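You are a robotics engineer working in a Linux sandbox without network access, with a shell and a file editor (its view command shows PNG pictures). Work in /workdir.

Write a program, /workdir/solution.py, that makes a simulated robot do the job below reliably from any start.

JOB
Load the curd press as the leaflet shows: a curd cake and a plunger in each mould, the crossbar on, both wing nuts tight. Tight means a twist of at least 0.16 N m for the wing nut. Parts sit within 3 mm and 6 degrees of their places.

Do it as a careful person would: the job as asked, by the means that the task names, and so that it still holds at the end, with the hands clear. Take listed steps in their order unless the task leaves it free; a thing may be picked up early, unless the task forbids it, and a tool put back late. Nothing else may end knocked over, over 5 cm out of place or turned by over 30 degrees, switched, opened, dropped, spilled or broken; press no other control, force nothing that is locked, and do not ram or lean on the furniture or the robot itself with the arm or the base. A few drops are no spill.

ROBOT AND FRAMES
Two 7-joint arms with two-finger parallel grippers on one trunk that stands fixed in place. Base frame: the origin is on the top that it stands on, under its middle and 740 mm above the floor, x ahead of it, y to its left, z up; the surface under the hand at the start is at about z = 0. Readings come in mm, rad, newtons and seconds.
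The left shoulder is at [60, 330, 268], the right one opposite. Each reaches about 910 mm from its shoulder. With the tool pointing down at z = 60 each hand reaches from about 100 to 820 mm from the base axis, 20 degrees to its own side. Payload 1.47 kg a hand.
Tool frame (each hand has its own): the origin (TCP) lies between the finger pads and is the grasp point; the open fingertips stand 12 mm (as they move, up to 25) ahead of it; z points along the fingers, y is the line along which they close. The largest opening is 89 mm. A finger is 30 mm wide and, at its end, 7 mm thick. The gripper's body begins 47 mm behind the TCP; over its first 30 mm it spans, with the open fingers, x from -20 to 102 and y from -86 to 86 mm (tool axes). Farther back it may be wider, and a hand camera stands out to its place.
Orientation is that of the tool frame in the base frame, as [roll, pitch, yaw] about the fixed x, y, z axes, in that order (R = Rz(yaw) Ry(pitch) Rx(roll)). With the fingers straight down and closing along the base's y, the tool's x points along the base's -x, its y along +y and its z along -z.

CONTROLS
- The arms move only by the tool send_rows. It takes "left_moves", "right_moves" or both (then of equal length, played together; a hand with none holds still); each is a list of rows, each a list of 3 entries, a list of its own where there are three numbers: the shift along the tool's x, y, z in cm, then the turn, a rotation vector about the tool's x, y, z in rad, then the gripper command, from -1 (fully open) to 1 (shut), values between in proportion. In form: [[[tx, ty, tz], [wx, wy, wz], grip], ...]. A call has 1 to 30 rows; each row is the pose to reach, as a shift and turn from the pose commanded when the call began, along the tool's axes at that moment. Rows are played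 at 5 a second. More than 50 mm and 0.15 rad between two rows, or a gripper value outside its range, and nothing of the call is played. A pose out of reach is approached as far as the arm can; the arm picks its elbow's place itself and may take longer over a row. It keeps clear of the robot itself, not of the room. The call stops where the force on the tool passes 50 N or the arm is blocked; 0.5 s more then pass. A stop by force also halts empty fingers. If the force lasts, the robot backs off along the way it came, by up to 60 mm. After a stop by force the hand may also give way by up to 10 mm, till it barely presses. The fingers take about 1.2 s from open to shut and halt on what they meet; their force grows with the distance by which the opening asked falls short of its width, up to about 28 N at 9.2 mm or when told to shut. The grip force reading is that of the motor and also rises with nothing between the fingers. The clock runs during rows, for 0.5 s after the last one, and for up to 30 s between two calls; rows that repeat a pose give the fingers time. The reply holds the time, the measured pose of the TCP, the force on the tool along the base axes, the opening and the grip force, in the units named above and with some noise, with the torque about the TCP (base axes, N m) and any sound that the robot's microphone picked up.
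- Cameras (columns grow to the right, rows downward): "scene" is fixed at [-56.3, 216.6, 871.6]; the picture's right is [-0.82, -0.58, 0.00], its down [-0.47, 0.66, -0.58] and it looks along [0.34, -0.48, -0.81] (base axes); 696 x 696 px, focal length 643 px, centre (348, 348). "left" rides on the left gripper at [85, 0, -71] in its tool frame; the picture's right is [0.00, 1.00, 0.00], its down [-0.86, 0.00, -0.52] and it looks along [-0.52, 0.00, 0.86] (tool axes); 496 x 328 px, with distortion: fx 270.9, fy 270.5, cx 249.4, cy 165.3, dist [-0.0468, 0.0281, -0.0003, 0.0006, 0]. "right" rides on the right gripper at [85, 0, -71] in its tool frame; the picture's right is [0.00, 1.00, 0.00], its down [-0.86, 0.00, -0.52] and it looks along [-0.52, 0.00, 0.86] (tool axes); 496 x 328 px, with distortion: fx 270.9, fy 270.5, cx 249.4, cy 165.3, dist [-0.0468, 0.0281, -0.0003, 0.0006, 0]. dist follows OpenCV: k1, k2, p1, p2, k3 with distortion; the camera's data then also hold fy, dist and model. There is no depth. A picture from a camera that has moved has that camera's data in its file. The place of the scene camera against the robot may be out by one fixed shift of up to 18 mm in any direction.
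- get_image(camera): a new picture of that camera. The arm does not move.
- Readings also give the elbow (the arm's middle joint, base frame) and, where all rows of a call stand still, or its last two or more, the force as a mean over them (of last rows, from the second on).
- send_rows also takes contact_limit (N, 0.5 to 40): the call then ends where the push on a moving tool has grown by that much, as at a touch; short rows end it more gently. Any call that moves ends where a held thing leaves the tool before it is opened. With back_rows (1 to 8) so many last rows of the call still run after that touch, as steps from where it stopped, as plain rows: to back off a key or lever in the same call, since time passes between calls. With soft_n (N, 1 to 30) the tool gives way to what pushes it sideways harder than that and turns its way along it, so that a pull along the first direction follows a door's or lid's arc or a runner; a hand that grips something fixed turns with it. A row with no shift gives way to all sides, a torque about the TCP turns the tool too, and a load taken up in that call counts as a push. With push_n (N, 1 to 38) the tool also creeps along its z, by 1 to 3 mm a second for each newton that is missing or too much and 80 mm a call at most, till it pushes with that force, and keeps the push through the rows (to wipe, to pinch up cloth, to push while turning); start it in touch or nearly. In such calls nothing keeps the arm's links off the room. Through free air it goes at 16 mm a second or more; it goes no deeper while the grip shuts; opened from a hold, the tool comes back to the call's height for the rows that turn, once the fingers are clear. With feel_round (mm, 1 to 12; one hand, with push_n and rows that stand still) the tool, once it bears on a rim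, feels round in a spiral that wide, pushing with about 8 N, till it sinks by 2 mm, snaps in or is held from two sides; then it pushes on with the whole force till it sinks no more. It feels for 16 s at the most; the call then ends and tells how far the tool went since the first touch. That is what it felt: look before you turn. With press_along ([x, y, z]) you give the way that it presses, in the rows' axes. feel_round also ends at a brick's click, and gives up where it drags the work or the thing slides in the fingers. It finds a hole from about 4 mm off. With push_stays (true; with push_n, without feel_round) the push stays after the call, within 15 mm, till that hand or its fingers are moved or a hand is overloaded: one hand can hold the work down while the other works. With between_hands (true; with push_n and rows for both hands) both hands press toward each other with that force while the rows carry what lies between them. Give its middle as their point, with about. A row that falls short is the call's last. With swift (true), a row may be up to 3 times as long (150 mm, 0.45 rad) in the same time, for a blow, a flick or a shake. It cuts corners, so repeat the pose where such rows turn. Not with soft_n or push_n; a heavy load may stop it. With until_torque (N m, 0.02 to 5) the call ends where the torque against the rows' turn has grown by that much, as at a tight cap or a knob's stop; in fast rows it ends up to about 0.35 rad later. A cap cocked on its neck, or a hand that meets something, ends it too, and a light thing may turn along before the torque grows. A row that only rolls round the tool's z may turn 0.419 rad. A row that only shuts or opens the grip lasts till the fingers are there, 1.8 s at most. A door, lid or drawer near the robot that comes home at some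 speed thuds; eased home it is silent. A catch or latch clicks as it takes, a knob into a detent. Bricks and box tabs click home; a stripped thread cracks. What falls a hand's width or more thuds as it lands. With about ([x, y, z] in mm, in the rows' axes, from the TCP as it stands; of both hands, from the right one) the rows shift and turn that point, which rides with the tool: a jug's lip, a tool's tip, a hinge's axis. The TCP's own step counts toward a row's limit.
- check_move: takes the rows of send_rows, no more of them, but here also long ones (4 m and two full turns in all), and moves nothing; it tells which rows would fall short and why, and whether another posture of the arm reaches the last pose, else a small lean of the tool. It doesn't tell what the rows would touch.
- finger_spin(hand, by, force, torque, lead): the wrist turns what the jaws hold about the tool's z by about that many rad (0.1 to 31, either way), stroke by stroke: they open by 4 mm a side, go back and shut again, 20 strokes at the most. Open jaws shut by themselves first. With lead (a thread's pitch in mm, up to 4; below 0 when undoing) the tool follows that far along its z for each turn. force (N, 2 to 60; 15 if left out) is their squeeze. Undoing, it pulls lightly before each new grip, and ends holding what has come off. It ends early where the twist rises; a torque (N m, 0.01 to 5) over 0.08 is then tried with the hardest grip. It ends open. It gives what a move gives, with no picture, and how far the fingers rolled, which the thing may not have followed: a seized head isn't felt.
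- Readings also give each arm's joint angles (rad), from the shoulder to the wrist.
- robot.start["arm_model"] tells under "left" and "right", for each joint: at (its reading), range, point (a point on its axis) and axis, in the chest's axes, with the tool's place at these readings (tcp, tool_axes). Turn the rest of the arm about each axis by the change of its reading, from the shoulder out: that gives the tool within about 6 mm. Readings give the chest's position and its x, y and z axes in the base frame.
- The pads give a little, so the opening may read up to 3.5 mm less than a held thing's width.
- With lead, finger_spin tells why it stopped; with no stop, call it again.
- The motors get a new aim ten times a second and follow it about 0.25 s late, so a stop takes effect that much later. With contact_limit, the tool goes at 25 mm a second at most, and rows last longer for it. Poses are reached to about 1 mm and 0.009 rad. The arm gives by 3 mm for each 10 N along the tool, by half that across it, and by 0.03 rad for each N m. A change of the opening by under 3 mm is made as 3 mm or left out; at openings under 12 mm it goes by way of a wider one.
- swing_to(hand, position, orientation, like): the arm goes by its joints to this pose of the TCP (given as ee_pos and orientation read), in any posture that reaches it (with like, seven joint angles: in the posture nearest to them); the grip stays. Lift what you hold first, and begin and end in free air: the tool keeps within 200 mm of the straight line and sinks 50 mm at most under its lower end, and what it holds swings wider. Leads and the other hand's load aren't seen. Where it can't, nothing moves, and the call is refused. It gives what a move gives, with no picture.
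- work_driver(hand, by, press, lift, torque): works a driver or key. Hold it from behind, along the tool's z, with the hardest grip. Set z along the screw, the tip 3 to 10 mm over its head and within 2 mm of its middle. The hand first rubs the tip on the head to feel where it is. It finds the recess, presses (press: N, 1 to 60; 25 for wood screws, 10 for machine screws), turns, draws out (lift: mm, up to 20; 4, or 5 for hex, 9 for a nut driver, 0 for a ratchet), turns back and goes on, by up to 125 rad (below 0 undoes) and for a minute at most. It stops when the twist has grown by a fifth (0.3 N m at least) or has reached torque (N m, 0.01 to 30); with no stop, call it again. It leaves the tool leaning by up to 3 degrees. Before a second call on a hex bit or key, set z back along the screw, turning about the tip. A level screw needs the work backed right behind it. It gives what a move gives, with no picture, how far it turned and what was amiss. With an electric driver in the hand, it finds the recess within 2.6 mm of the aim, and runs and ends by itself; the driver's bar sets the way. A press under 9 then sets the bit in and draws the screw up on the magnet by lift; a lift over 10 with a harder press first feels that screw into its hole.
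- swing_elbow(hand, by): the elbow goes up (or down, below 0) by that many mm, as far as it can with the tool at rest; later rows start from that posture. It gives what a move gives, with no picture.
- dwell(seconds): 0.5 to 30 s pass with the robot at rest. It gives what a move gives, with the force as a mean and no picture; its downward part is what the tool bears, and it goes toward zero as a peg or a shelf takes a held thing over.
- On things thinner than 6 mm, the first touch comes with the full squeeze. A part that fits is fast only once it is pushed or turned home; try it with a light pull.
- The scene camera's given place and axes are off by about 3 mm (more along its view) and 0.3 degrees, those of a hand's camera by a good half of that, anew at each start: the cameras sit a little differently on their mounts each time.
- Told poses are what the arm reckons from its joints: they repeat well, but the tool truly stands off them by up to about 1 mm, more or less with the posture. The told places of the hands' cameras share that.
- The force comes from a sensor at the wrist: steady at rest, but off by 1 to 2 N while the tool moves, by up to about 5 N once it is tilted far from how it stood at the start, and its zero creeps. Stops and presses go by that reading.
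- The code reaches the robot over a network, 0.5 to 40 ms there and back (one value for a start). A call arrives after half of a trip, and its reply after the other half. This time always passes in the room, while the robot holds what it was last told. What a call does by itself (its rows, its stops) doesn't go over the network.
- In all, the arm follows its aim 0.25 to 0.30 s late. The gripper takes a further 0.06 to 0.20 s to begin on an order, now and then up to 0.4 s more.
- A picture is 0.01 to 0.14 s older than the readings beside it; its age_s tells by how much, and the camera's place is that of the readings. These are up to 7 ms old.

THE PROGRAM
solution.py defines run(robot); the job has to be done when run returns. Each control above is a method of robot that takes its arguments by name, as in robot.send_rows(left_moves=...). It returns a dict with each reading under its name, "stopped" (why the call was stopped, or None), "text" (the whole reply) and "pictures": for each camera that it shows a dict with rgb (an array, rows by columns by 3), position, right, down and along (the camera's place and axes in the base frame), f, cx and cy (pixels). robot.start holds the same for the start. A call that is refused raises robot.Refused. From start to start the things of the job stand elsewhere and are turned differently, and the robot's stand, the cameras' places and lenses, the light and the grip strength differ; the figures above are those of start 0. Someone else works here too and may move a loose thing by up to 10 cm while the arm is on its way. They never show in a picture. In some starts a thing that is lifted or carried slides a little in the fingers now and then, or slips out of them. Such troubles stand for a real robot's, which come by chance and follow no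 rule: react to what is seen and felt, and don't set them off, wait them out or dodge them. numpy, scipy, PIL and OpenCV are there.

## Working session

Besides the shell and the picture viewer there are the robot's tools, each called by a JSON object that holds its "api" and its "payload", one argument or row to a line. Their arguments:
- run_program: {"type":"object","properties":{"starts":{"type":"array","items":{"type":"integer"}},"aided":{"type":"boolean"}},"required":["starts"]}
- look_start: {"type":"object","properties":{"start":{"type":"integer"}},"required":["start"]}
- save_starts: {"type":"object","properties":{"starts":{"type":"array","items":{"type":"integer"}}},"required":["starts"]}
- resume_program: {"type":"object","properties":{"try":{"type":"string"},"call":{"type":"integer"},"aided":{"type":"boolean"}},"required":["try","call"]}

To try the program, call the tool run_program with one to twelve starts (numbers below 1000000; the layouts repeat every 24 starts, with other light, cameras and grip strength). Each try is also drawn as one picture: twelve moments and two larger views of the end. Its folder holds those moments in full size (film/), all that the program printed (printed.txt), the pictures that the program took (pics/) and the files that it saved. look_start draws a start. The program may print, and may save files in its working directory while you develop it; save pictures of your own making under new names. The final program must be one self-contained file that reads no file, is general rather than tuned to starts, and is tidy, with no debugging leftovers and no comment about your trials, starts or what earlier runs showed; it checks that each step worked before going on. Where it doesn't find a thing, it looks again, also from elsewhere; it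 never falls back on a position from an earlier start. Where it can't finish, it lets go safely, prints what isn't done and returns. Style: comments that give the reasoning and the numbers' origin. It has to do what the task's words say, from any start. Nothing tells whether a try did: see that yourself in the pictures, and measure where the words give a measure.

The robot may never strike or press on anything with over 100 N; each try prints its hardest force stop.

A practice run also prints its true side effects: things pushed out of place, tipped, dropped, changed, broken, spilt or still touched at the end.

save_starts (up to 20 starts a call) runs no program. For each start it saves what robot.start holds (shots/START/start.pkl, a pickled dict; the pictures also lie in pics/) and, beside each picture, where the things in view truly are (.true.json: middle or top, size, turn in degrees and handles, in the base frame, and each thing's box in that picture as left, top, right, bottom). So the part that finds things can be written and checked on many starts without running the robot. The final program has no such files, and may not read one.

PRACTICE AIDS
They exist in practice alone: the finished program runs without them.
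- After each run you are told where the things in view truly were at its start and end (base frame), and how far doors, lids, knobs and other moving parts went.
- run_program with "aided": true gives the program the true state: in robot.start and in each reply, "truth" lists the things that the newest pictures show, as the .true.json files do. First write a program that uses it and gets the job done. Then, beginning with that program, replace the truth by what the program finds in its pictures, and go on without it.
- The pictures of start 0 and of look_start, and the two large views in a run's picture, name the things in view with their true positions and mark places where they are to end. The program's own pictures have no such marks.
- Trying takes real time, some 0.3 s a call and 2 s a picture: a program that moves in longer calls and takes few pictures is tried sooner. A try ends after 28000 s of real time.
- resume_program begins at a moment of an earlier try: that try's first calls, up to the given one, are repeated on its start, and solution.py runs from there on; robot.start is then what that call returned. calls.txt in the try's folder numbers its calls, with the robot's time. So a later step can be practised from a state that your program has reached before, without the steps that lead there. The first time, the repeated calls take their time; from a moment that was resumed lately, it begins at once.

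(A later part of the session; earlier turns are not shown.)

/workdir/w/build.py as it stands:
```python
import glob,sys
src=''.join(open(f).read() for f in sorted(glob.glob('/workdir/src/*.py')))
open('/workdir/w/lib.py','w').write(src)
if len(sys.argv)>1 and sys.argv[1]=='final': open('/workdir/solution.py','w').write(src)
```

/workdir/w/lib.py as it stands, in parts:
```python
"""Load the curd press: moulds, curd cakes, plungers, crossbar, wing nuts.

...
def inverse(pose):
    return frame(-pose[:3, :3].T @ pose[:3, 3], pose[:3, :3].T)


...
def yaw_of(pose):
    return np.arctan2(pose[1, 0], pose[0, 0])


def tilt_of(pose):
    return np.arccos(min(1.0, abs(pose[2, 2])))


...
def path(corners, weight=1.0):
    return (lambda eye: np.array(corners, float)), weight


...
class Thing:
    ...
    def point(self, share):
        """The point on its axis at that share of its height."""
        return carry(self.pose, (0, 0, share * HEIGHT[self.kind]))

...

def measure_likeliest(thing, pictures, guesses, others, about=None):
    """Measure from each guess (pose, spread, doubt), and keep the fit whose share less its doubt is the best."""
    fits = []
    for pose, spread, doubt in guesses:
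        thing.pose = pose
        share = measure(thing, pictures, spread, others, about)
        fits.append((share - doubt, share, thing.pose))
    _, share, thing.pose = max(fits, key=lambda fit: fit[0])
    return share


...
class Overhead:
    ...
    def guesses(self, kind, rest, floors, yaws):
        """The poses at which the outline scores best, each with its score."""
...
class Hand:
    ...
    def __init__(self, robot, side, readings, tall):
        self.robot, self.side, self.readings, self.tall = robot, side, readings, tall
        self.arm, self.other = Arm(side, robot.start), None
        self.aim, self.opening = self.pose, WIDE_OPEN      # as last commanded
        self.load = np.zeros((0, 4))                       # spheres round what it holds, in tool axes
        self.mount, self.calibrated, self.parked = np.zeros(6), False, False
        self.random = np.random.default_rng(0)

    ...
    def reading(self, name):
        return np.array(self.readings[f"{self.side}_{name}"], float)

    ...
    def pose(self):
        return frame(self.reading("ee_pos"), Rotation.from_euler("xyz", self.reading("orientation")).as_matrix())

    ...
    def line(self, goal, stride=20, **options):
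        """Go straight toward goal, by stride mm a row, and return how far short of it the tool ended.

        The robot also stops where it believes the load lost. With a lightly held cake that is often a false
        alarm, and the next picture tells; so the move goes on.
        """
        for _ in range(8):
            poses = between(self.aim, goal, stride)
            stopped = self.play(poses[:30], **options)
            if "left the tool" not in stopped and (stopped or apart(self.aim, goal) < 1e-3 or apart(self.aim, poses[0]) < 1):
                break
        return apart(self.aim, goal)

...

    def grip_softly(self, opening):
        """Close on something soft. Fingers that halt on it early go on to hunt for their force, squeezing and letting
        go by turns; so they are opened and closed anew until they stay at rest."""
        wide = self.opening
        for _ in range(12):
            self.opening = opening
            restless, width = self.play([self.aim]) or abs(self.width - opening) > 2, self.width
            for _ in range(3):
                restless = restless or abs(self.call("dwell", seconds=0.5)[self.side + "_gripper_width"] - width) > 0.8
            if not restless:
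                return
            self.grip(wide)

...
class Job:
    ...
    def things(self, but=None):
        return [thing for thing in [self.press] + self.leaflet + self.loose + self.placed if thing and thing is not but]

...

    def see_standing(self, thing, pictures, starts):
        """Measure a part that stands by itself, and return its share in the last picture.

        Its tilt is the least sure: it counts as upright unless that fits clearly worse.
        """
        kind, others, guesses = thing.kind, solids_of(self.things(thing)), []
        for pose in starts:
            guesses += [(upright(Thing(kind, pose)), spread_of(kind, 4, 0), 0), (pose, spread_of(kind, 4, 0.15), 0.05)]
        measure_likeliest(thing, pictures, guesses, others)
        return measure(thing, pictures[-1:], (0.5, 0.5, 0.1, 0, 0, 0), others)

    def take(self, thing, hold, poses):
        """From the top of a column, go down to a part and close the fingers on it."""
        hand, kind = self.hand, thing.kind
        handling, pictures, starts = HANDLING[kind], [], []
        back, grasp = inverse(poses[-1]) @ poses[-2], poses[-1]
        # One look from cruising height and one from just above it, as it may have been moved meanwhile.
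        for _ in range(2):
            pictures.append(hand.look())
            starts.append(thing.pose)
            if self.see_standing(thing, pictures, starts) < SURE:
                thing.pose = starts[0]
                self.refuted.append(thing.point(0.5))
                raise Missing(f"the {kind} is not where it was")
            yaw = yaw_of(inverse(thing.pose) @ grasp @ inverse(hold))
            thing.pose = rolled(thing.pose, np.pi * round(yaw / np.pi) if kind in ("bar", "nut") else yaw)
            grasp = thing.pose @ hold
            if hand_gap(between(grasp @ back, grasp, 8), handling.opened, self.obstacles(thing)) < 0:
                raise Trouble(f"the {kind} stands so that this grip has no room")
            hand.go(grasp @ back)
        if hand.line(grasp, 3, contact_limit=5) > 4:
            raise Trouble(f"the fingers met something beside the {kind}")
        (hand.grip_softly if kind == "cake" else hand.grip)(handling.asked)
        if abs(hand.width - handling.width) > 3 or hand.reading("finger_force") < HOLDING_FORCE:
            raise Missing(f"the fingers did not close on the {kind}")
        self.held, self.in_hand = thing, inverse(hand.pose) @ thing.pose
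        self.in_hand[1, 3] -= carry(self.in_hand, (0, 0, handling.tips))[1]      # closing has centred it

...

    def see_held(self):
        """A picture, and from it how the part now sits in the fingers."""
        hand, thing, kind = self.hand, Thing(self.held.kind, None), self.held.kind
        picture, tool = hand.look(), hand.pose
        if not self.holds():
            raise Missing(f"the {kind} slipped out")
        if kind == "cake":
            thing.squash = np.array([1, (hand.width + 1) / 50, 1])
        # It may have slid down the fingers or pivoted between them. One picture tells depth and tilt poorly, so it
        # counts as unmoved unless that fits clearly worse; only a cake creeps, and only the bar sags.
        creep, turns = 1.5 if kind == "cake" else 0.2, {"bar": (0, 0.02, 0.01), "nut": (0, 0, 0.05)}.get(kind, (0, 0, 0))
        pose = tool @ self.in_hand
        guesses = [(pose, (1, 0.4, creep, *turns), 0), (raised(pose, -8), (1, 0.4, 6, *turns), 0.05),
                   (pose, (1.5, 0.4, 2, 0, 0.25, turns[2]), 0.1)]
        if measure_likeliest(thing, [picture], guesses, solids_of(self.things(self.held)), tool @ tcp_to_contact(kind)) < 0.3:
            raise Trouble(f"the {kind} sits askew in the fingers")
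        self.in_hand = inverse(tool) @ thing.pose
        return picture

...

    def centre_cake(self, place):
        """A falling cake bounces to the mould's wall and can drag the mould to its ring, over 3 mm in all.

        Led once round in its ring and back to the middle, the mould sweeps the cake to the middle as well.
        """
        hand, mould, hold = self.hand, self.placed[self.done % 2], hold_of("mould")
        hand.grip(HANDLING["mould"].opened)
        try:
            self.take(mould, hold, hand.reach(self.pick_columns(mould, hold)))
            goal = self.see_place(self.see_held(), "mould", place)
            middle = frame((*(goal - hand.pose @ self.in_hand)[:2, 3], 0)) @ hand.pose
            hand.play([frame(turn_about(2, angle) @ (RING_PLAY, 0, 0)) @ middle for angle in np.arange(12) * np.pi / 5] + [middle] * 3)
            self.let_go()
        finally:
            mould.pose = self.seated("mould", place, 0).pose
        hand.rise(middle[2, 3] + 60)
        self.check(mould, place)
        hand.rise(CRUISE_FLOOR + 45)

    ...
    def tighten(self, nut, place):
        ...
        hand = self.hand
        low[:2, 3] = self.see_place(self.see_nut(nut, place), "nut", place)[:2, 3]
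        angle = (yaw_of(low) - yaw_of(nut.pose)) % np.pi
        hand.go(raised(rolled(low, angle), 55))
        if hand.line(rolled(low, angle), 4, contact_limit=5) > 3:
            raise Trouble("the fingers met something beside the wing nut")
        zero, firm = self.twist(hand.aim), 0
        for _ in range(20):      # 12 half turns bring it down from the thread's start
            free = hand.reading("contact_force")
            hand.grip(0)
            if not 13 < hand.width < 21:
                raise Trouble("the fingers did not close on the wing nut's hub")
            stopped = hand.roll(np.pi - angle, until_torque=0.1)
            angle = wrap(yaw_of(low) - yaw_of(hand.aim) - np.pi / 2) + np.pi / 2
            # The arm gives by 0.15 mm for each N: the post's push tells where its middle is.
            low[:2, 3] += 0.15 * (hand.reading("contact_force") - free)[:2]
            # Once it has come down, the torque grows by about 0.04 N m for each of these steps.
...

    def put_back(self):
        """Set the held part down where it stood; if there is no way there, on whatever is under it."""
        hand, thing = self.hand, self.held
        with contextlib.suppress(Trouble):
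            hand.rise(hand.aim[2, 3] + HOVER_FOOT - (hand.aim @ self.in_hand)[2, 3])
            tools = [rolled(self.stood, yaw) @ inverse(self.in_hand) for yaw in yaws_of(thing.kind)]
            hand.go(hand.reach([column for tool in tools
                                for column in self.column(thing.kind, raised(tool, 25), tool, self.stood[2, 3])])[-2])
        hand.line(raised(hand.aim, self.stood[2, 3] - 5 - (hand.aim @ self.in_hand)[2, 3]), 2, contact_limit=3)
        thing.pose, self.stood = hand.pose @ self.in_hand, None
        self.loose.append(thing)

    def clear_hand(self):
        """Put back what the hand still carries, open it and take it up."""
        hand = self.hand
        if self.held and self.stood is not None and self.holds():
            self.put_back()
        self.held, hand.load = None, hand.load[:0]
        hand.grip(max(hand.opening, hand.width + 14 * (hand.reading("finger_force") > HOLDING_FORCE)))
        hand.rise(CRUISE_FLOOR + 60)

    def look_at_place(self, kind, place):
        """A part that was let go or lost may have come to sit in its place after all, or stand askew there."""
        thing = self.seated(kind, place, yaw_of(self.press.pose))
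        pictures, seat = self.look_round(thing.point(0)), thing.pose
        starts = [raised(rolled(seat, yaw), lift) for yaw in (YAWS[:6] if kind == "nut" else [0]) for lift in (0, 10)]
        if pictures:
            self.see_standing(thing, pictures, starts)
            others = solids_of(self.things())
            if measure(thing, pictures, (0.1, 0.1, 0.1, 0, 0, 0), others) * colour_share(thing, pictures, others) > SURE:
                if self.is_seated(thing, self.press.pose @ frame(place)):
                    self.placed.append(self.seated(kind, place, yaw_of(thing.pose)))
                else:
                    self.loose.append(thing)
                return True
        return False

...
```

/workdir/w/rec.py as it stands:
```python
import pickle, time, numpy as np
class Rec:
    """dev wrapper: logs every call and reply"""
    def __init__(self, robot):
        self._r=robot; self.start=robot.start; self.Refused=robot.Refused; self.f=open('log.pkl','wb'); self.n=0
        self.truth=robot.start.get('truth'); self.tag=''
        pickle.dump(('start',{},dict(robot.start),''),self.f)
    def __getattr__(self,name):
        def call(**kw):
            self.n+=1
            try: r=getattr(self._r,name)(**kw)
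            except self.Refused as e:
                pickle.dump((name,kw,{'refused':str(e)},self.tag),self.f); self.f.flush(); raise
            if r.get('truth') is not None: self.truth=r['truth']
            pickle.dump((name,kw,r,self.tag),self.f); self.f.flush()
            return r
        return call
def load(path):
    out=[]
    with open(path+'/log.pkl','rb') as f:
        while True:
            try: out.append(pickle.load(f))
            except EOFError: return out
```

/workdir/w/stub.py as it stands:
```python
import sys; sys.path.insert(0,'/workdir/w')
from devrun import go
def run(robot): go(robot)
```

```bash
cd /workdir && cat > w/devrun.py <<'EOF'
import sys,time; sys.path.insert(0,'/workdir/w')
import lib
from lib import *
from rec import Rec
np.set_printoptions(precision=1,suppress=True,linewidth=200)
KIND={'base':'press','mould':'mould','cake':'cake','plunger':'plunger','crossbar':'bar','nut':'nut'}
def go(robot,main=None,verbose=True):
    robot=Rec(robot); t0=time.time(); log=open('dev.txt','w')
    job=Job(robot)
    def say(*a): print(f"[{robot.n} {job.hand.readings['clock']:.0f}s r{time.time()-t0:.0f}]",*a,file=log,flush=True)
    m0,ml0=lib.measure,lib.measure_likeliest
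    def report(who,thing,pictures,sh,p0):
        s=f"{who} {thing.kind} n{len(pictures)} sh{sh:.2f} {thing.pose[:3,3]} d{(thing.pose-p0)[:3,3]} t{np.degrees(tilt_of(thing.pose)):.1f} y{np.degrees(yaw_of(thing.pose)):.1f}"
        if robot.truth:
            c=thing.point(.5) if thing.kind!='press' else thing.pose[:3,3]+[0,0,75]
            T=[t for t in robot.truth if KIND.get(t['name'].split()[-1])==thing.kind]
            if T: t=min(T,key=lambda t:np.linalg.norm(c-t['centre'])); s+=f" | err{c-t['centre']} t{t['tilt']} y{t['yaw']}"
        if who=='calibrate': s+=f" mount {pictures[0].mount*[1,1,1,1e3,1e3,1e3]}"
        if who=='see_held': s+=f" w{job.hand.width} inhand{(inverse(job.hand.pose)@thing.pose)[:3,3]}"
        say(s.replace('see_','').replace('[ ','[').replace('  ',' '))
    def measure(thing,pictures,spread,others=(),about=None,mount_spread=(0,)*6):
        who=sys._getframe(1).f_code.co_name; p0=thing.pose.copy()
        sh=m0(thing,pictures,spread,others,about,mount_spread)
        if who not in('search','measure_likeliest'): report(who,thing,pictures,sh,p0)
        return sh
    def measure_likeliest(thing,pictures,guesses,others,about=None):
        who=sys._getframe(1).f_code.co_name
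        sh=ml0(thing,pictures,guesses,others,about)
        if who!='see_standing': report(who,thing,pictures,sh,guesses[0][0])
        return sh
    lib.measure,lib.measure_likeliest=measure,measure_likeliest
    def wrapm(cls,name,after=None):
        f=getattr(cls,name)
        def g(self,*a,**k):
            old=robot.tag
            if cls is Job: robot.tag=name+(' '+a[0] if a and isinstance(a[0],str) else '')
            try: r=f(self,*a,**k)
            except Trouble as e: say(name,'TROUBLE',e); raise
            finally: robot.tag=old
            if after: after(self,r,*a,**k)
            return r
        setattr(cls,name,g)
    wrapm(Job,'survey',lambda s,r:say('survey',[(t.kind,t.pose[:3,3].round().tolist(),round(np.degrees(tilt_of(t.pose)))) for t in s.things()]))
    wrapm(Job,'plan',lambda s,r,*a:say('plan',a,s.hand.side,r[0].pose[:3,3],'hold',r[1][:3,3],'yaw',round(np.degrees(yaw_of(r[3][-1]))),r[2]))
    for n in ('fetch','put','centre_cake','tighten','clear_hand','put_back','look_at_place','stand_up'):
        if hasattr(Job,n): wrapm(Job,n,lambda s,r,*a,n=n:say(n,'ok',r))
    wrapm(Job,'calibrate')
    wrapm(Job,'twist',lambda s,r,*a:say('twist',f"{np.degrees(yaw_of(s.hand.pose)):.0f}",r,s.hand.width,s.hand.reading('contact_force')))
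    def ln(s,r,goal,*a,**k):
        if k or r>1: say('line',k,f'short {r:.1f}',s.pose[:3,3],'goal',goal[:3,3],'F',s.reading('contact_force'),(s.readings['stopped'] or '')[:70])
    wrapm(Hand,'line',ln)
    def cl(s,r,c,**k):
        ex=[l for l in r['text'].split('\n') if l.startswith(('heard','stops so'))]
        if ex or 'left the' in (r['stopped'] or ''): say('EVENT',robot.tag,c,ex,(r['stopped'] or '')[:80],s.pose[:3,3],s.width)
    wrapm(Hand,'call',cl)
    wrapm(Hand,'grip_softly',lambda s,r,*a:say('softly',s.width,s.reading('finger_force')))
    (main or Job.work)(job); say('end'); print('clock',job.hand.readings['clock'],'real',round(time.time()-t0))
EOF
cp w/stub.py solution.py; python3 w/build.py
cat > w/names.py <<'EOF'
# undefined / unused global names in lib.py
import ast,builtins,symtable,sys
p=sys.argv[1] if len(sys.argv)>1 else '/workdir/w/lib.py'
src=open(p).read(); top=symtable.symtable(src,p,'exec')
defined={s.get_name() for s in top.get_symbols() if s.is_assigned() or s.is_imported() or s.is_namespace()}
def walk(t):
    for s in t.get_symbols():
        if s.is_global() and s.is_referenced() and s.get_name() not in defined and not hasattr(builtins,s.get_name()): print('undefined',s.get_name(),'in',t.get_name())
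        if t.get_type()=='function' and s.is_local() and not s.is_referenced() and s.get_name() not in('_','self','.0') and not any(s.get_name() in [x.get_name() for x in c.get_symbols()] for c in t.get_children()): print('unused local',s.get_name(),'in',t.get_name())
    for c in t.get_children(): walk(c)
walk(top)
tree=ast.parse(src)
used={n.id for n in ast.walk(tree) if isinstance(n,ast.Name) and isinstance(n.ctx,ast.Load)}
attrs={n.attr for n in ast.walk(tree) if isinstance(n,ast.Attribute) and isinstance(n.ctx,ast.Load)}
print('unused globals',sorted(defined-used))
meths={f.name for c in tree.body if isinstance(c,ast.ClassDef) for f in c.body if isinstance(f,ast.FunctionDef)}
print('unused methods',sorted(meths-attrs-{'__init__'}))
stored={n.attr for n in ast.walk(tree) if isinstance(n,ast.Attribute) and isinstance(n.ctx,ast.Store)}
print('unused attrs',sorted(stored-attrs))
selfattrs={n.attr for n in ast.walk(tree) if isinstance(n,ast.Attribute) and isinstance(n.value,ast.Name) and n.value.id in('self','hand')}
print('unknown self attrs',sorted(selfattrs-stored-meths))
print('long lines',[(i+1,len(l)) for i,l in enumerate(src.split('\n')) if len(l)>132])
EOF
python3 w/names.py; ls runs | tail -20; ls shots | head -40; cat w/vis.py
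```

```text
unused local eye in lambda
unused local half_x in oblong
unused local half_y in oblong
unused local z in oblong
unused local weight in flanks
unused local corners in flanks
unused local angle in corners
unused local eye in hidden
unused local points in least_gap
unused local level in __init__
unused local blur in measure
unused local yaws in guesses
unused local a in inside
unused local grip in play
unused local place in park
unused local but in things
unused local eye in overview
unused local point in look_round
unused local yaw in look_round
unused local shift in survey
unused local others in calibrate
unused local hold in pick_columns
unused local pose in pick_columns
unused local back in pick_columns
unused local number in plan
unused local place in see_nut
unused local seat in look_at_place
unused globals ['run']
unused methods []
unused attrs ['share']
unknown self attrs []
long lines [(977, 134), (1376, 135)]
029_start1
029_start13
029_start7
030_start1
031_start1
032_start1
033_start0
033_start10
033_start11
033_start14
033_start17
033_start2
033_start3
033_start4
033_start5
033_start6
033_start8
033_start9
034_start2
035_start5
0
1
10
11
12
13
14
16
17
18
19
2
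20
21
22
23
3
4
5
6
7
8
9
import sys; sys.path.insert(0,'/workdir/w')
from lib import *
from rec import load
from rect import tile
np.set_printoptions(precision=2,suppress=True,linewidth=200)
KIND={'base':'press','mould':'mould','cake':'cake','plunger':'plunger','crossbar':'bar','nut':'nut'}
class S: pass
def shots(path,mounts=None):
    out=[]; now={}; mounts=mounts or {s:np.zeros(6) for s in ('left','right')}; arms=None; known=[]
    for i,(n,kw,r,tag) in enumerate(load('/workdir/runs/'+path)):
        now.update({k:v for k,v in r.items()})
        if arms is None: arms={s:Arm(s,now) for s in ('left','right')}
        if n=='get_image' and kw['camera']!='scene':
            s=kw['camera']; tool=frame(now[s+'_ee_pos'],Rotation.from_euler('xyz',now[s+'_orientation']).as_matrix())
            sp=np.vstack([arms[a].spheres(now[a+'_joint angles'])[0][arms[a].link<(7 if a==s else 8)] for a in ('left','right')])
            p=Picture(r['pictures'][s],mounts[s],tool,now[s+'_gripper_width'],sp); p.side=s; p.call=i; p.tag=tag; p.q=np.array(now[s+'_joint angles']); p.width=now[s+'_gripper_width']
            p.truth=r.get('truth') or []; p.things=[]
            for t in p.truth:
                k=KIND.get(t['name'].split()[-1])
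                if k:
                    th=Thing(k,standing(t['centre'][:2]+[t['centre'][2]-HEIGHT.get(k,150)/2 if t['tilt'] else t['foot_top_z'][0]],np.radians(t['yaw']))); th.tilt=t['tilt']; p.things.append(th)
            out.append(p)
    return out
def draw(p,things,S=3,crop=None,others=None,maxw=620):
    im=cv2.resize(p.data['rgb'][...,::-1].copy(),None,fx=S,fy=S,interpolation=cv2.INTER_CUBIC); allp=[]
    for t in things:
        tr=Trace(t,p,solids_of([o for o in (others or things) if o is not t]),1)
        if not len(tr.points): continue
        off,trust=tr.match(np.zeros(len(tr.points)),0.8); allp.append(tr.pixels)
        for px,w in zip(tr.pixels,trust): cv2.circle(im,tuple(np.int32(((px+.5)*S-.5)*16)),16,(0,255,0) if w>.5 else (0,0,255),-1,cv2.LINE_AA,4)
    if crop and allp:
        a=np.vstack(allp); lo=np.maximum(a.min(0)-crop,0)*S; hi=(a.max(0)+crop)*S; im=im[int(lo[1]):int(hi[1]),int(lo[0]):int(hi[0])]
    if im.shape[1]>maxw: im=cv2.resize(im,None,fx=maxw/im.shape[1],fy=maxw/im.shape[1],interpolation=cv2.INTER_AREA)
    return im
```

```bash
cd /workdir && sed -i '/self.share = seen.mean()/d' src/d_sight.py && python3 w/build.py && cat solution.py
```

```text
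import sys; sys.path.insert(0,'/workdir/w')
from devrun import go
def run(robot): go(robot)
```

{"api": "run_program", "payload": {
  "starts": [0,3,4,5,6,8,9,10,11,17,15,20],
  "aided": true
}}

```text
start 0: the program ran to its end; ended at 890 s after 569 calls; force stops 0; side effects: none; picture: runs/036_start0/film.png
truly, at the start (base frame, mm): curd press base middle [243.0, -258.0, 75.0], turned -79.0 degrees; slotted curd mould middle [262.0, -437.0, 41.0], turned -94.0 degrees; curd cake middle [288.0, -60.0, 31.0], turned 180.0 degrees; slotted curd mould middle [398.0, -522.0, 31.0], turned 76.0 degrees; curd cake middle [288.0, 24.0, 31.0], turned 180.0 degrees; wooden plunger middle [291.0, -522.0, 36.0], turned 170.0 degrees; press crossbar middle [154.0, 20.0, 27.0], turned -90.0 degrees; wing nut middle [260.0, 91.0, 21.0], turned 156.0 degrees; wing nut middle [210.0, 9.0, 21.0], turned -160.0 degrees; curd press leaflet middle [510.0, -245.0, 133.0], turned -89.0 degrees; cream dairy board middle [230.0, 20.0, 9.0], turned 180.0 degrees; red painted board middle [265.0, -500.0, 5.0], turned 0.0 degrees
truly, at the end (base frame, mm): curd press base middle [244.0, -258.0, 75.0], turned -81.0 degrees; slotted curd mould middle [251.0, -300.0, 57.0], turned -70.0 degrees; curd cake middle [252.0, -300.0, 47.0], turned 135.0 degrees; wooden plunger middle [251.0, -300.0, 94.0], turned 54.0 degrees; slotted curd mould middle [237.0, -216.0, 57.0], turned 142.0 degrees; curd cake middle [237.0, -216.0, 47.0], turned 150.0 degrees; wooden plunger middle [237.0, -216.0, 94.0], turned -156.0 degrees; press crossbar middle [245.0, -258.0, 129.0], turned -81.0 degrees; wing nut middle [228.0, -159.0, 148.0], turned 100.0 degrees; wing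 nut middle [260.0, -357.0, 148.0], turned 99.0 degrees; noodle machine crank middle [324.0, 544.0, 187.0], turned to 0.0 degrees (shut 0.0, open 360.0); noodle tray middle [310.0, 600.0, 113.0], turned 0.0 degrees; red painted board middle [265.0, -500.0, 5.0], turned 0.0 degrees
truly, parts that move: noodle machine crank turns from 0 (shut) to 360 (open) degrees: 0 at the start, 0 to 0 on the way, 0 at the end
The press is loaded and both wing nuts are tight.
clock 889.5 real 1213

start 3: the program ran to its end; ended at 710 s after 487 calls; force stops 0; side effects: none; picture: runs/036_start3/film.png
truly, at the start (base frame, mm): curd press base middle [204.0, 158.0, 75.0], turned -25.0 degrees; slotted curd mould middle [213.0, -41.0, 41.0], turned -7.0 degrees; curd cake middle [277.0, 314.0, 31.0], turned -97.0 degrees; wooden plunger middle [225.0, -140.0, 36.0], turned -4.0 degrees; slotted curd mould middle [306.0, -51.0, 41.0], turned -7.0 degrees; curd cake middle [278.0, 427.0, 31.0], turned -55.0 degrees; wooden plunger middle [295.0, -149.0, 36.0], turned -7.0 degrees; press crossbar middle [157.0, 411.0, 27.0], turned -87.0 degrees; wing nut middle [213.0, 492.0, 21.0], turned -87.0 degrees; wing nut middle [219.0, 382.0, 21.0], turned -87.0 degrees; noodle machine crank middle [324.0, 944.0, 187.0], turned to 0.0 degrees (shut 0.0, open 360.0); noodle tray middle [310.0, 1000.0, 113.0], turned 0.0 degrees
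truly, at the end (base frame, mm): curd press base middle [204.0, 158.0, 75.0], turned -24.0 degrees; slotted curd mould middle [244.0, 141.0, 57.0], turned -2.0 degrees; curd cake middle [244.0, 140.0, 47.0], turned -117.0 degrees; wooden plunger middle [243.0, 141.0, 94.0], turned -13.0 degrees; slotted curd mould middle [164.0, 177.0, 57.0], turned -46.0 degrees; curd cake middle [164.0, 178.0, 47.0], turned -113.0 degrees; wooden plunger middle [163.0, 177.0, 94.0], turned -17.0 degrees; press crossbar middle [205.0, 158.0, 129.0], turned 155.0 degrees; wing nut middle [113.0, 200.0, 156.0], turned -115.0 degrees; wing nut middle [295.0, 117.0, 148.0], turned -145.0 degrees; noodle machine crank middle [324.0, 944.0, 187.0], turned to 0.0 degrees (shut 0.0, open 360.0)
truly, parts that move: noodle machine crank turns from 0 (shut) to 360 (open) degrees: 0 at the start, 0 to 0 on the way, 0 at the end
nut: no hand has room to turn the wing nut
nut: no hand has room to turn the wing nut
nut: no hand has room to turn the wing nut
nut: no hand has room to turn the wing nut
nut: no hand has room to turn the wing nut
nut: no hand has room to turn the wing nut
nut: no hand has room to turn the wing nut
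nut: no hand has room to turn the wing nut
nut: no hand has room to turn the wing nut
nut: no hand has room to turn the wing nut
Not done: nut.
clock 710.5 real 915

start 4: the program ran to its end; ended at 1116 s after 744 calls; force stops 0; side effects: none; picture: runs/036_start4/film.png
truly, at the start (base frame, mm): curd press base middle [216.0, -257.0, 75.0], turned -87.0 degrees; slotted curd mould middle [238.0, -436.0, 41.0], turned -103.0 degrees; curd cake middle [213.0, -72.0, 31.0], turned 12.0 degrees; wooden plunger middle [218.0, -548.0, 36.0], turned 0.0 degrees; slotted curd mould middle [331.0, -471.0, 41.0], turned 5.0 degrees; curd cake middle [276.0, 30.0, 31.0], turned 176.0 degrees; wooden plunger middle [312.0, -548.0, 36.0], turned 0.0 degrees; wing nut middle [257.0, 95.0, 21.0], turned -33.0 degrees; curd press leaflet middle [499.0, -256.0, 133.0], turned -83.0 degrees; red painted board middle [265.0, -500.0, 5.0], turned 0.0 degrees; cream dairy board middle [218.0, 30.0, 9.0], turned 176.0 degrees
truly, at the end (base frame, mm): curd press base middle [222.0, -256.0, 75.0], turned -91.0 degrees; slotted curd mould middle [222.0, -298.0, 57.0], turned -104.0 degrees; curd cake middle [222.0, -298.0, 47.0], turned -34.0 degrees; wooden plunger middle [223.0, -298.0, 94.0], turned 59.0 degrees; slotted curd mould middle [222.0, -212.0, 57.0], turned 64.0 degrees; curd cake middle [223.0, -213.0, 47.0], turned 108.0 degrees; press crossbar middle [222.0, -256.0, 129.0], turned -90.0 degrees; wing nut middle [221.0, -356.0, 148.0], turned 130.0 degrees; noodle machine crank middle [324.0, 544.0, 187.0], turned to 0.0 degrees (shut 0.0, open 360.0); noodle tray middle [310.0, 600.0, 113.0], turned 0.0 degrees; red painted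 board middle [265.0, -500.0, 5.0], turned 0.0 degrees
truly, parts that move: noodle machine crank turns from 0 (shut) to 360 (open) degrees: 0 at the start, 0 to 0 on the way, 0 at the end
nut: the press is not where it was
nut: the press is not where it was
The press is loaded and both wing nuts are tight.
clock 1116.0 real 1439

start 5: the program ran to its end; ended at 971 s after 631 calls; force stops 0; side effects: none; picture: runs/036_start5/film.png
truly, at the start (base frame, mm): curd press base middle [277.0, -268.0, 75.0], turned -89.0 degrees; slotted curd mould middle [253.0, -450.0, 41.0], turned -116.0 degrees; curd cake middle [392.0, -295.0, 21.0], turned -117.0 degrees; wooden plunger middle [268.0, -548.0, 36.0], turned 0.0 degrees; slotted curd mould middle [362.0, -450.0, 41.0], turned 0.0 degrees; curd cake middle [306.0, 66.0, 31.0], turned 7.0 degrees; wooden plunger middle [346.0, -554.0, 36.0], turned 52.0 degrees; press crossbar middle [193.0, 17.0, 27.0], turned -86.0 degrees; wing nut middle [239.0, 76.0, 21.0], turned 123.0 degrees; wing nut middle [330.0, -8.0, 21.0], turned -19.0 degrees; curd press leaflet middle [551.0, -257.0, 133.0], turned -91.0 degrees; cream dairy board middle [269.0, 22.0, 9.0], turned -176.0 degrees
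truly, at the end (base frame, mm): curd press base middle [277.0, -268.0, 75.0], turned -90.0 degrees; slotted curd mould middle [277.0, -311.0, 57.0], turned -100.0 degrees; curd cake middle [278.0, -310.0, 47.0], turned -118.0 degrees; wooden plunger middle [277.0, -311.0, 94.0], turned 30.0 degrees; slotted curd mould middle [277.0, -224.0, 57.0], turned 30.0 degrees; curd cake middle [278.0, -223.0, 47.0], turned 28.0 degrees; wooden plunger middle [277.0, -225.0, 94.0], turned 119.0 degrees; press crossbar middle [278.0, -267.0, 129.0], turned -90.0 degrees; wing nut middle [277.0, -168.0, 148.0], turned 76.0 degrees; wing nut middle [277.0, -368.0, 148.0], turned -105.0 degrees; noodle machine crank middle [374.0, 544.0, 187.0], turned to 0.0 degrees (shut 0.0, open 360.0); noodle tray middle [360.0, 600.0, 113.0], turned 0.0 degrees
truly, parts that move: noodle machine crank turns from 0 (shut) to 360 (open) degrees: 0 at the start, 0 to 0 on the way, 0 at the end
mould: the mould is not where it was
plunger: the plunger slipped out
The press is loaded and both wing nuts are tight.
clock 971.4 real 1308

start 6: the program ran to its end; ended at 519 s after 375 calls; force stops 0; side effects: none; picture: runs/036_start6/film.png
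truly, at the start (base frame, mm): curd press base middle [193.0, -261.0, 75.0], turned -87.0 degrees; slotted curd mould middle [218.0, -450.0, 41.0], turned 0.0 degrees; curd cake middle [312.0, -337.0, 21.0], turned 129.0 degrees; wooden plunger middle [218.0, -548.0, 36.0], turned 0.0 degrees; slotted curd mould middle [302.0, -437.0, 41.0], turned -170.0 degrees; curd cake middle [277.0, 26.0, 31.0], turned -174.0 degrees; wooden plunger middle [312.0, -548.0, 36.0], turned 0.0 degrees; press crossbar middle [145.0, 7.0, 27.0], turned -84.0 degrees; wing nut middle [201.0, 25.0, 21.0], turned -68.0 degrees; wing nut middle [259.0, 86.0, 21.0], turned 115.0 degrees; curd press leaflet middle [525.0, -255.0, 133.0], turned -98.0 degrees; red painted board middle [265.0, -500.0, 5.0], turned 0.0 degrees; cream dairy board middle [220.0, 15.0, 9.0], turned -174.0 degrees
truly, at the end (base frame, mm): curd press base middle [193.0, -261.0, 75.0], turned -87.0 degrees; slotted curd mould middle [196.0, -304.0, 57.0], turned 78.0 degrees; curd cake middle [196.0, -305.0, 47.0], turned 132.0 degrees; wooden plunger middle [197.0, -304.0, 94.0], turned 63.0 degrees; slotted curd mould middle [191.0, -219.0, 57.0], turned -80.0 degrees; curd cake middle [191.0, -217.0, 47.0], turned 158.0 degrees; wooden plunger middle [192.0, -219.0, 94.0], turned 93.0 degrees; press crossbar middle [194.0, -262.0, 129.0], turned -87.0 degrees; wing nut middle [198.0, -361.0, 156.0], turned 108.0 degrees; wing nut middle [259.0, 86.0, 21.0], turned 115.0 degrees; noodle machine crank middle [324.0, 544.0, 187.0], turned to 0.0 degrees (shut 0.0, open 360.0); noodle tray middle [310.0, 600.0, 113.0], turned 0.0 degrees; red painted board middle [265.0, -500.0, 5.0], turned 0.0 degrees
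truly, parts that move: noodle machine crank turns from 0 (shut) to 360 (open) degrees: 0 at the start, 0 to 0 on the way, 0 at the end
nut: no hand has room to turn the wing nut
nut: no hand has room to turn the wing nut
nut: no hand has room to turn the wing nut
nut: no hand has room to turn the wing nut
nut: no hand has room to turn the wing nut
nut: no hand has room to turn the wing nut
nut: no hand has room to turn the wing nut
nut: no hand has room to turn the wing nut
nut: no hand has room to turn the wing nut
nut: no hand has room to turn the wing nut
Not done: nut, nut.
clock 519.0 real 647

start 8: the program ran to its end; ended at 741 s after 507 calls; force stops 0; side effects: none; picture: runs/036_start8/film.png
truly, at the start (base frame, mm): curd press base middle [212.0, -247.0, 75.0], turned -92.0 degrees; slotted curd mould middle [205.0, -448.0, 41.0], turned 164.0 degrees; curd cake middle [332.0, -76.0, 27.0], turned 84.0 degrees; wooden plunger middle [224.0, -557.0, 36.0], turned 4.0 degrees; slotted curd mould middle [311.0, -453.0, 41.0], turned 4.0 degrees; curd cake middle [279.0, 44.0, 31.0], turned 178.0 degrees; wooden plunger middle [318.0, -550.0, 36.0], turned 4.0 degrees; press crossbar middle [145.0, 46.0, 27.0], turned -92.0 degrees; wing nut middle [201.0, 71.0, 21.0], turned 146.0 degrees; wing nut middle [203.0, 11.0, 21.0], turned -92.0 degrees; curd press leaflet middle [485.0, -266.0, 133.0], turned -91.0 degrees; cream dairy board middle [221.0, 42.0, 9.0], turned 178.0 degrees; red painted board middle [268.0, -506.0, 5.0], turned 4.0 degrees
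truly, at the end (base frame, mm): curd press base middle [212.0, -247.0, 75.0], turned -92.0 degrees; slotted curd mould middle [211.0, -290.0, 57.0], turned -124.0 degrees; curd cake middle [210.0, -290.0, 47.0], turned 47.0 degrees; wooden plunger middle [212.0, -290.0, 94.0], turned 107.0 degrees; slotted curd mould middle [214.0, -203.0, 57.0], turned 62.0 degrees; wooden plunger middle [215.0, -203.0, 94.0], turned 92.0 degrees; press crossbar middle [212.0, -246.0, 129.0], turned -92.0 degrees; wing nut middle [216.0, -147.0, 148.0], turned 114.0 degrees; wing nut middle [208.0, -347.0, 156.0], turned 114.0 degrees; noodle machine crank middle [324.0, 544.0, 187.0], turned to 0.0 degrees (shut 0.0, open 360.0); noodle tray middle [310.0, 600.0, 113.0], turned 0.0 degrees; red painted board middle [268.0, -506.0, 5.0], turned 4.0 degrees
truly, parts that move: noodle machine crank turns from 0 (shut) to 360 (open) degrees: 0 at the start, 0 to 0 on the way, 0 at the end
nut: no hand has room to turn the wing nut
nut: no hand has room to turn the wing nut
nut: no hand has room to turn the wing nut
nut: no hand has room to turn the wing nut
nut: no hand has room to turn the wing nut
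nut: no hand has room to turn the wing nut
nut: no hand has room to turn the wing nut
nut: no hand has room to turn the wing nut
nut: no hand has room to turn the wing nut
nut: no hand has room to turn the wing nut
Not done: nut.
clock 740.8 real 987

start 9: the program ran to its end; ended at 596 s after 429 calls; force stops 0; side effects: none; picture: runs/036_start9/film.png
truly, at the start (base frame, mm): curd press base middle [197.0, -243.0, 75.0], turned -90.0 degrees; slotted curd mould middle [174.0, -425.0, 38.0], turned -163.0 degrees; curd cake middle [346.0, -366.0, 21.0], turned 177.0 degrees; wooden plunger middle [218.0, -548.0, 36.0], turned 0.0 degrees; slotted curd mould middle [312.0, -450.0, 41.0], turned 0.0 degrees; curd cake middle [290.0, 53.0, 31.0], turned 167.0 degrees; wooden plunger middle [312.0, -548.0, 36.0], turned 0.0 degrees; press crossbar middle [154.0, 20.0, 27.0], turned -90.0 degrees; wing nut middle [219.0, 90.0, 21.0], turned -51.0 degrees; wing nut middle [247.0, -6.0, 21.0], turned -162.0 degrees; red painted board middle [265.0, -500.0, 5.0], turned 0.0 degrees; curd press leaflet middle [523.0, -249.0, 133.0], turned -96.0 degrees; cream dairy board middle [230.0, 20.0, 9.0], turned 180.0 degrees
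truly, at the end (base frame, mm): curd press base middle [197.0, -243.0, 75.0], turned -90.0 degrees; slotted curd mould middle [198.0, -200.0, 57.0], turned -179.0 degrees; curd cake middle [199.0, -286.0, 47.0], turned -137.0 degrees; wooden plunger middle [199.0, -285.0, 94.0], turned 15.0 degrees; slotted curd mould middle [198.0, -285.0, 57.0], turned 74.0 degrees; curd cake middle [198.0, -198.0, 47.0], turned 159.0 degrees; wooden plunger middle [199.0, -199.0, 94.0], turned 75.0 degrees; press crossbar middle [197.0, -243.0, 129.0], turned -90.0 degrees; wing nut middle [197.0, -343.0, 156.0], turned -136.0 degrees; wing nut middle [247.0, -6.0, 21.0], turned -162.0 degrees; noodle machine crank middle [324.0, 544.0, 187.0], turned to 0.0 degrees (shut 0.0, open 360.0); noodle tray middle [310.0, 600.0, 113.0], turned 0.0 degrees; red painted board middle [265.0, -500.0, 5.0], turned 0.0 degrees
truly, parts that move: noodle machine crank turns from 0 (shut) to 360 (open) degrees: 0 at the start, 0 to 0 on the way, 0 at the end
plunger: the plunger slipped out
nut: no hand has room to turn the wing nut
nut: no hand has room to turn the wing nut
nut: no hand has room to turn the wing nut
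nut: no hand has room to turn the wing nut
nut: no hand has room to turn the wing nut
nut: no hand has room to turn the wing nut
nut: no hand has room to turn the wing nut
nut: no hand has room to turn the wing nut
nut: no hand has room to turn the wing nut
nut: no hand has room to turn the wing nut
Not done: nut, nut.
clock 595.8 real 740

start 10: the program ran to its end; ended at 542 s after 393 calls; force stops 0; side effects: none; picture: runs/036_start10/film.png
truly, at the start (base frame, mm): curd press base middle [205.0, -247.0, 75.0], turned -85.0 degrees; slotted curd mould middle [218.0, -450.0, 41.0], turned 0.0 degrees; curd cake middle [338.0, -143.0, 21.0], turned 111.0 degrees; wooden plunger middle [235.0, -559.0, 36.0], turned -158.0 degrees; slotted curd mould middle [341.0, -452.0, 41.0], turned -36.0 degrees; curd cake middle [288.0, 24.0, 31.0], turned -180.0 degrees; wooden plunger middle [312.0, -548.0, 36.0], turned 0.0 degrees; press crossbar middle [154.0, 20.0, 27.0], turned -90.0 degrees; wing nut middle [232.0, 66.0, 21.0], turned -115.0 degrees; wing nut middle [214.0, -12.0, 21.0], turned -90.0 degrees; curd press leaflet middle [531.0, -260.0, 133.0], turned -89.0 degrees; cream dairy board middle [230.0, 20.0, 9.0], turned -180.0 degrees
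truly, at the end (base frame, mm): curd press base middle [205.0, -248.0, 75.0], turned -85.0 degrees; slotted curd mould middle [210.0, -291.0, 57.0], turned 80.0 degrees; curd cake middle [208.0, -290.0, 47.0], turned 118.0 degrees; wooden plunger middle [211.0, -291.0, 94.0], turned -95.0 degrees; slotted curd mould middle [203.0, -205.0, 57.0], turned -18.0 degrees; curd cake middle [203.0, -203.0, 47.0], turned 153.0 degrees; wooden plunger middle [204.0, -205.0, 94.0], turned 80.0 degrees; press crossbar middle [206.0, -248.0, 129.0], turned -85.0 degrees; wing nut middle [232.0, 66.0, 21.0], turned -116.0 degrees; wing nut middle [214.0, -347.0, 156.0], turned 126.0 degrees; noodle machine crank middle [324.0, 544.0, 187.0], turned to 0.0 degrees (shut 0.0, open 360.0); noodle tray middle [310.0, 600.0, 113.0], turned 0.0 degrees; red painted board middle [265.0, -500.0, 5.0], turned 0.0 degrees
truly, parts that move: noodle machine crank turns from 0 (shut) to 360 (open) degrees: 0 at the start, 0 to 0 on the way, 0 at the end
nut: no hand has room to turn the wing nut
nut: no hand has room to turn the wing nut
nut: no hand has room to turn the wing nut
nut: no hand has room to turn the wing nut
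nut: no hand has room to turn the wing nut
nut: no hand has room to turn the wing nut
nut: no hand has room to turn the wing nut
nut: no hand has room to turn the wing nut
nut: no hand has room to turn the wing nut
nut: no hand has room to turn the wing nut
Not done: nut, nut.
clock 541.6 real 702

start 11: the program ran to its end; ended at 1041 s after 665 calls; force stops 0; side effects: none; picture: runs/036_start11/film.png
truly, at the start (base frame, mm): curd press base middle [205.0, -248.0, 75.0], turned -93.0 degrees; slotted curd mould middle [218.0, -450.0, 41.0], turned 0.0 degrees; curd cake middle [327.0, -95.0, 26.0], turned 144.0 degrees; wooden plunger middle [218.0, -548.0, 36.0], turned 0.0 degrees; slotted curd mould middle [329.0, -441.0, 41.0], turned -60.0 degrees; curd cake middle [252.0, 61.0, 31.0], turned -43.0 degrees; wooden plunger middle [312.0, -548.0, 36.0], turned 0.0 degrees; press crossbar middle [124.0, 16.0, 27.0], turned -89.0 degrees; wing nut middle [183.0, 95.0, 21.0], turned -89.0 degrees; wing nut middle [184.0, -15.0, 21.0], turned -89.0 degrees; curd press leaflet middle [520.0, -297.0, 133.0], turned -91.0 degrees; cream dairy board middle [200.0, 17.0, 9.0], turned -179.0 degrees; red painted board middle [265.0, -500.0, 5.0], turned 0.0 degrees
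truly, at the end (base frame, mm): curd press base middle [205.0, -248.0, 75.0], turned -93.0 degrees; slotted curd mould middle [204.0, -292.0, 57.0], turned 72.0 degrees; curd cake middle [208.0, -208.0, 47.0], turned -132.0 degrees; wooden plunger middle [218.0, -548.0, 36.0], turned 0.0 degrees; slotted curd mould middle [208.0, -206.0, 57.0], turned -19.0 degrees; curd cake middle [216.0, 92.0, 35.0], turned -127.0 degrees; wooden plunger middle [312.0, -548.0, 36.0], turned 0.0 degrees; press crossbar middle [124.0, 16.0, 27.0], turned -89.0 degrees; wing nut middle [177.0, 96.0, 21.0], turned -92.0 degrees; wing nut middle [184.0, -15.0, 21.0], turned -89.0 degrees; red painted board middle [265.0, -500.0, 5.0], turned 0.0 degrees
truly, parts that move: noodle machine crank turns from 0 (shut) to 360 (open) degrees: 0 at the start, 0 to 0 on the way, 0 at the end
cake: the cake slipped out
cake: the cake does not sit in its place
cake: no cake is in reach
cake: the cake is not where it was
cake: the cake is not where it was
cake: the cake is not where it was
cake: the cake is not where it was
cake: the cake is not where it was
cake: no cake is in reach
cake: the cake is not where it was
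Not done: cake, cake, plunger, plunger, bar, nut, nut.
clock 1041.1 real 1235

start 17: the program ran to its end; ended at 910 s after 591 calls; force stops 0; side effects: none; picture: runs/036_start17/film.png
truly, at the start (base frame, mm): curd press base middle [225.0, -255.0, 75.0], turned -90.0 degrees; slotted curd mould middle [190.0, -442.0, 41.0], turned -152.0 degrees; curd cake middle [347.0, -122.0, 21.0], turned -119.0 degrees; wooden plunger middle [222.0, -544.0, 36.0], turned -2.0 degrees; slotted curd mould middle [403.0, -508.0, 31.0], turned -91.0 degrees; wooden plunger middle [316.0, -547.0, 36.0], turned -2.0 degrees; press crossbar middle [168.0, 28.0, 27.0], turned -90.0 degrees; wing nut middle [234.0, 45.0, 21.0], turned 164.0 degrees; wing nut middle [228.0, -5.0, 21.0], turned -90.0 degrees; curd press leaflet middle [499.0, -245.0, 133.0], turned -91.0 degrees; cream dairy board middle [244.0, 27.0, 9.0], turned 180.0 degrees; red painted board middle [270.0, -497.0, 5.0], turned -2.0 degrees
truly, at the end (base frame, mm): curd press base middle [225.0, -255.0, 75.0], turned -90.0 degrees; slotted curd mould middle [225.0, -298.0, 57.0], turned -91.0 degrees; curd cake middle [225.0, -297.0, 47.0], turned -156.0 degrees; wooden plunger middle [225.0, -298.0, 94.0], turned 89.0 degrees; slotted curd mould middle [226.0, -212.0, 57.0], turned -19.0 degrees; curd cake middle [227.0, -211.0, 47.0], turned -64.0 degrees; wooden plunger middle [225.0, -213.0, 94.0], turned 73.0 degrees; press crossbar middle [225.0, -254.0, 129.0], turned 90.0 degrees; wing nut middle [225.0, -355.0, 148.0], turned 30.0 degrees; noodle machine crank middle [324.0, 544.0, 187.0], turned to 0.0 degrees (shut 0.0, open 360.0); noodle tray middle [310.0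, 600.0, 113.0], turned 0.0 degrees; red painted board middle [270.0, -497.0, 5.0], turned -2.0 degrees
truly, parts that move: noodle machine crank turns from 0 (shut) to 360 (open) degrees: 0 at the start, 0 to 0 on the way, 0 at the end
The press is loaded and both wing nuts are tight.
clock 909.5 real 1226

start 15: the simulator could not run this start; take another

start 20: the program ran to its end; ended at 866 s after 564 calls; force stops 0; side effects: none; picture: runs/036_start20/film.png
truly, at the start (base frame, mm): curd press base middle [220.0, -247.0, 75.0], turned -89.0 degrees; slotted curd mould middle [223.0, -443.0, 41.0], turned -2.0 degrees; curd cake middle [346.0, -114.0, 26.0], turned 13.0 degrees; wooden plunger middle [219.0, -541.0, 36.0], turned -2.0 degrees; slotted curd mould middle [305.0, -448.0, 41.0], turned -96.0 degrees; curd cake middle [267.0, 58.0, 31.0], turned -76.0 degrees; wooden plunger middle [313.0, -544.0, 36.0], turned -2.0 degrees; press crossbar middle [154.0, 20.0, 27.0], turned -90.0 degrees; wing nut middle [214.0, 98.0, 21.0], turned -90.0 degrees; wing nut middle [224.0, -12.0, 21.0], turned 176.0 degrees; curd press leaflet middle [538.0, -292.0, 133.0], turned -91.0 degrees; cream dairy board middle [230.0, 20.0, 9.0], turned 180.0 degrees
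truly, at the end (base frame, mm): curd press base middle [221.0, -246.0, 75.0], turned -89.0 degrees; slotted curd mould middle [222.0, -290.0, 57.0], turned 27.0 degrees; curd cake middle [222.0, -288.0, 47.0], turned 47.0 degrees; wooden plunger middle [223.0, -291.0, 94.0], turned 58.0 degrees; slotted curd mould middle [221.0, -204.0, 57.0], turned -50.0 degrees; curd cake middle [221.0, -204.0, 47.0], turned -54.0 degrees; wooden plunger middle [221.0, -204.0, 94.0], turned 74.0 degrees; press crossbar middle [221.0, -246.0, 129.0], turned -89.0 degrees; wing nut middle [219.0, -146.0, 148.0], turned -149.0 degrees; wing nut middle [223.0, -346.0, 148.0], turned 106.0 degrees; noodle machine crank middle [324.0, 544.0, 187.0], turned to 0.0 degrees (shut 0.0, open 360.0); noodle tray middle [310.0, 600.0, 113.0], turned 0.0 degrees; red painted board middle [268.0, -495.0, 5.0], turned -2.0 degrees
truly, parts that move: noodle machine crank turns from 0 (shut) to 360 (open) degrees: 0 at the start, 0 to 0 on the way, 0 at the end
The press is loaded and both wing nuts are tight.
clock 865.8 real 1171
```

```bash
cd /workdir; grep -n "TROUBLE\|EVENT" runs/036_start*/dev.txt | grep -v "no hand has room" | cut -c1-220 | head -80
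```

```text
runs/036_start11/dev.txt:36:[119 173s r270] EVENT fetch cake send_rows [] stopped in row 1 (right hand): the held thing left the tool; the commanded pose  [251.6  60.   58.4] 47.9
runs/036_start11/dev.txt:38:[126 182s r283] EVENT fetch cake send_rows ['heard: thud'] stopped in row 8 (right hand): the held thing left the tool; the commanded pose  [251.8  60.3 227.6] 43.7
runs/036_start11/dev.txt:40:[129 184s r286] put TROUBLE the cake slipped out
runs/036_start11/dev.txt:62:[187 261s r376] put TROUBLE the cake does not sit in its place
runs/036_start11/dev.txt:67:[212 296s r420] plan TROUBLE no cake is in reach
runs/036_start11/dev.txt:68:[212 296s r420] fetch TROUBLE no cake is in reach
runs/036_start11/dev.txt:76:[267 390s r538] fetch TROUBLE the cake is not where it was
runs/036_start11/dev.txt:84:[332 498s r658] fetch TROUBLE the cake is not where it was
runs/036_start11/dev.txt:92:[398 609s r781] fetch TROUBLE the cake is not where it was
runs/036_start11/dev.txt:100:[463 715s r894] fetch TROUBLE the cake is not where it was
runs/036_start11/dev.txt:108:[528 823s r1006] fetch TROUBLE the cake is not where it was
runs/036_start11/dev.txt:114:[588 911s r1104] plan TROUBLE no cake is in reach
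runs/036_start11/dev.txt:115:[588 911s r1104] fetch TROUBLE no cake is in reach
runs/036_start11/dev.txt:124:[658 1028s r1225] fetch TROUBLE the cake is not where it was
runs/036_start17/dev.txt:36:[121 180s r270] EVENT fetch cake send_rows [] stopped in row 1 (right hand): the held thing left the tool; the commanded pose  [ 345.9 -120.4   47.2] 48.0
runs/036_start17/dev.txt:37:[129 190s r280] EVENT fetch cake send_rows [] stopped in row 1 (right hand): the held thing left the tool; the commanded pose  [ 346.2 -120.4   47.6] 46.4
runs/036_start4/dev.txt:206:[535 775s r1006] put TROUBLE the press is not where it was
runs/036_start4/dev.txt:220:[580 842s r1079] put TROUBLE the press is not where it was
runs/036_start5/dev.txt:21:[85 133s r212] fetch TROUBLE the mould is not where it was
runs/036_start5/dev.txt:113:[297 434s r573] EVENT fetch plunger send_rows [] stopped in row 5 (right hand): the held thing left the tool; the commanded pose  [ 346.9 -555.   167.8] 0.0
runs/036_start5/dev.txt:115:[300 436s r577] put TROUBLE the plunger slipped out
runs/036_start9/dev.txt:69:[200 292s r386] EVENT put cake send_rows [] stopped in row 5 (right hand): the held thing left the tool; the commanded pose  [ 199.4 -200.   145.6] 44.4
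runs/036_start9/dev.txt:91:[250 360s r472] EVENT fetch plunger send_rows [] stopped in row 6 (right hand): the held thing left the tool; the commanded pose  [ 219.7 -548.1  189.8] 0.0
runs/036_start9/dev.txt:93:[253 362s r475] put TROUBLE the plunger slipped out
```

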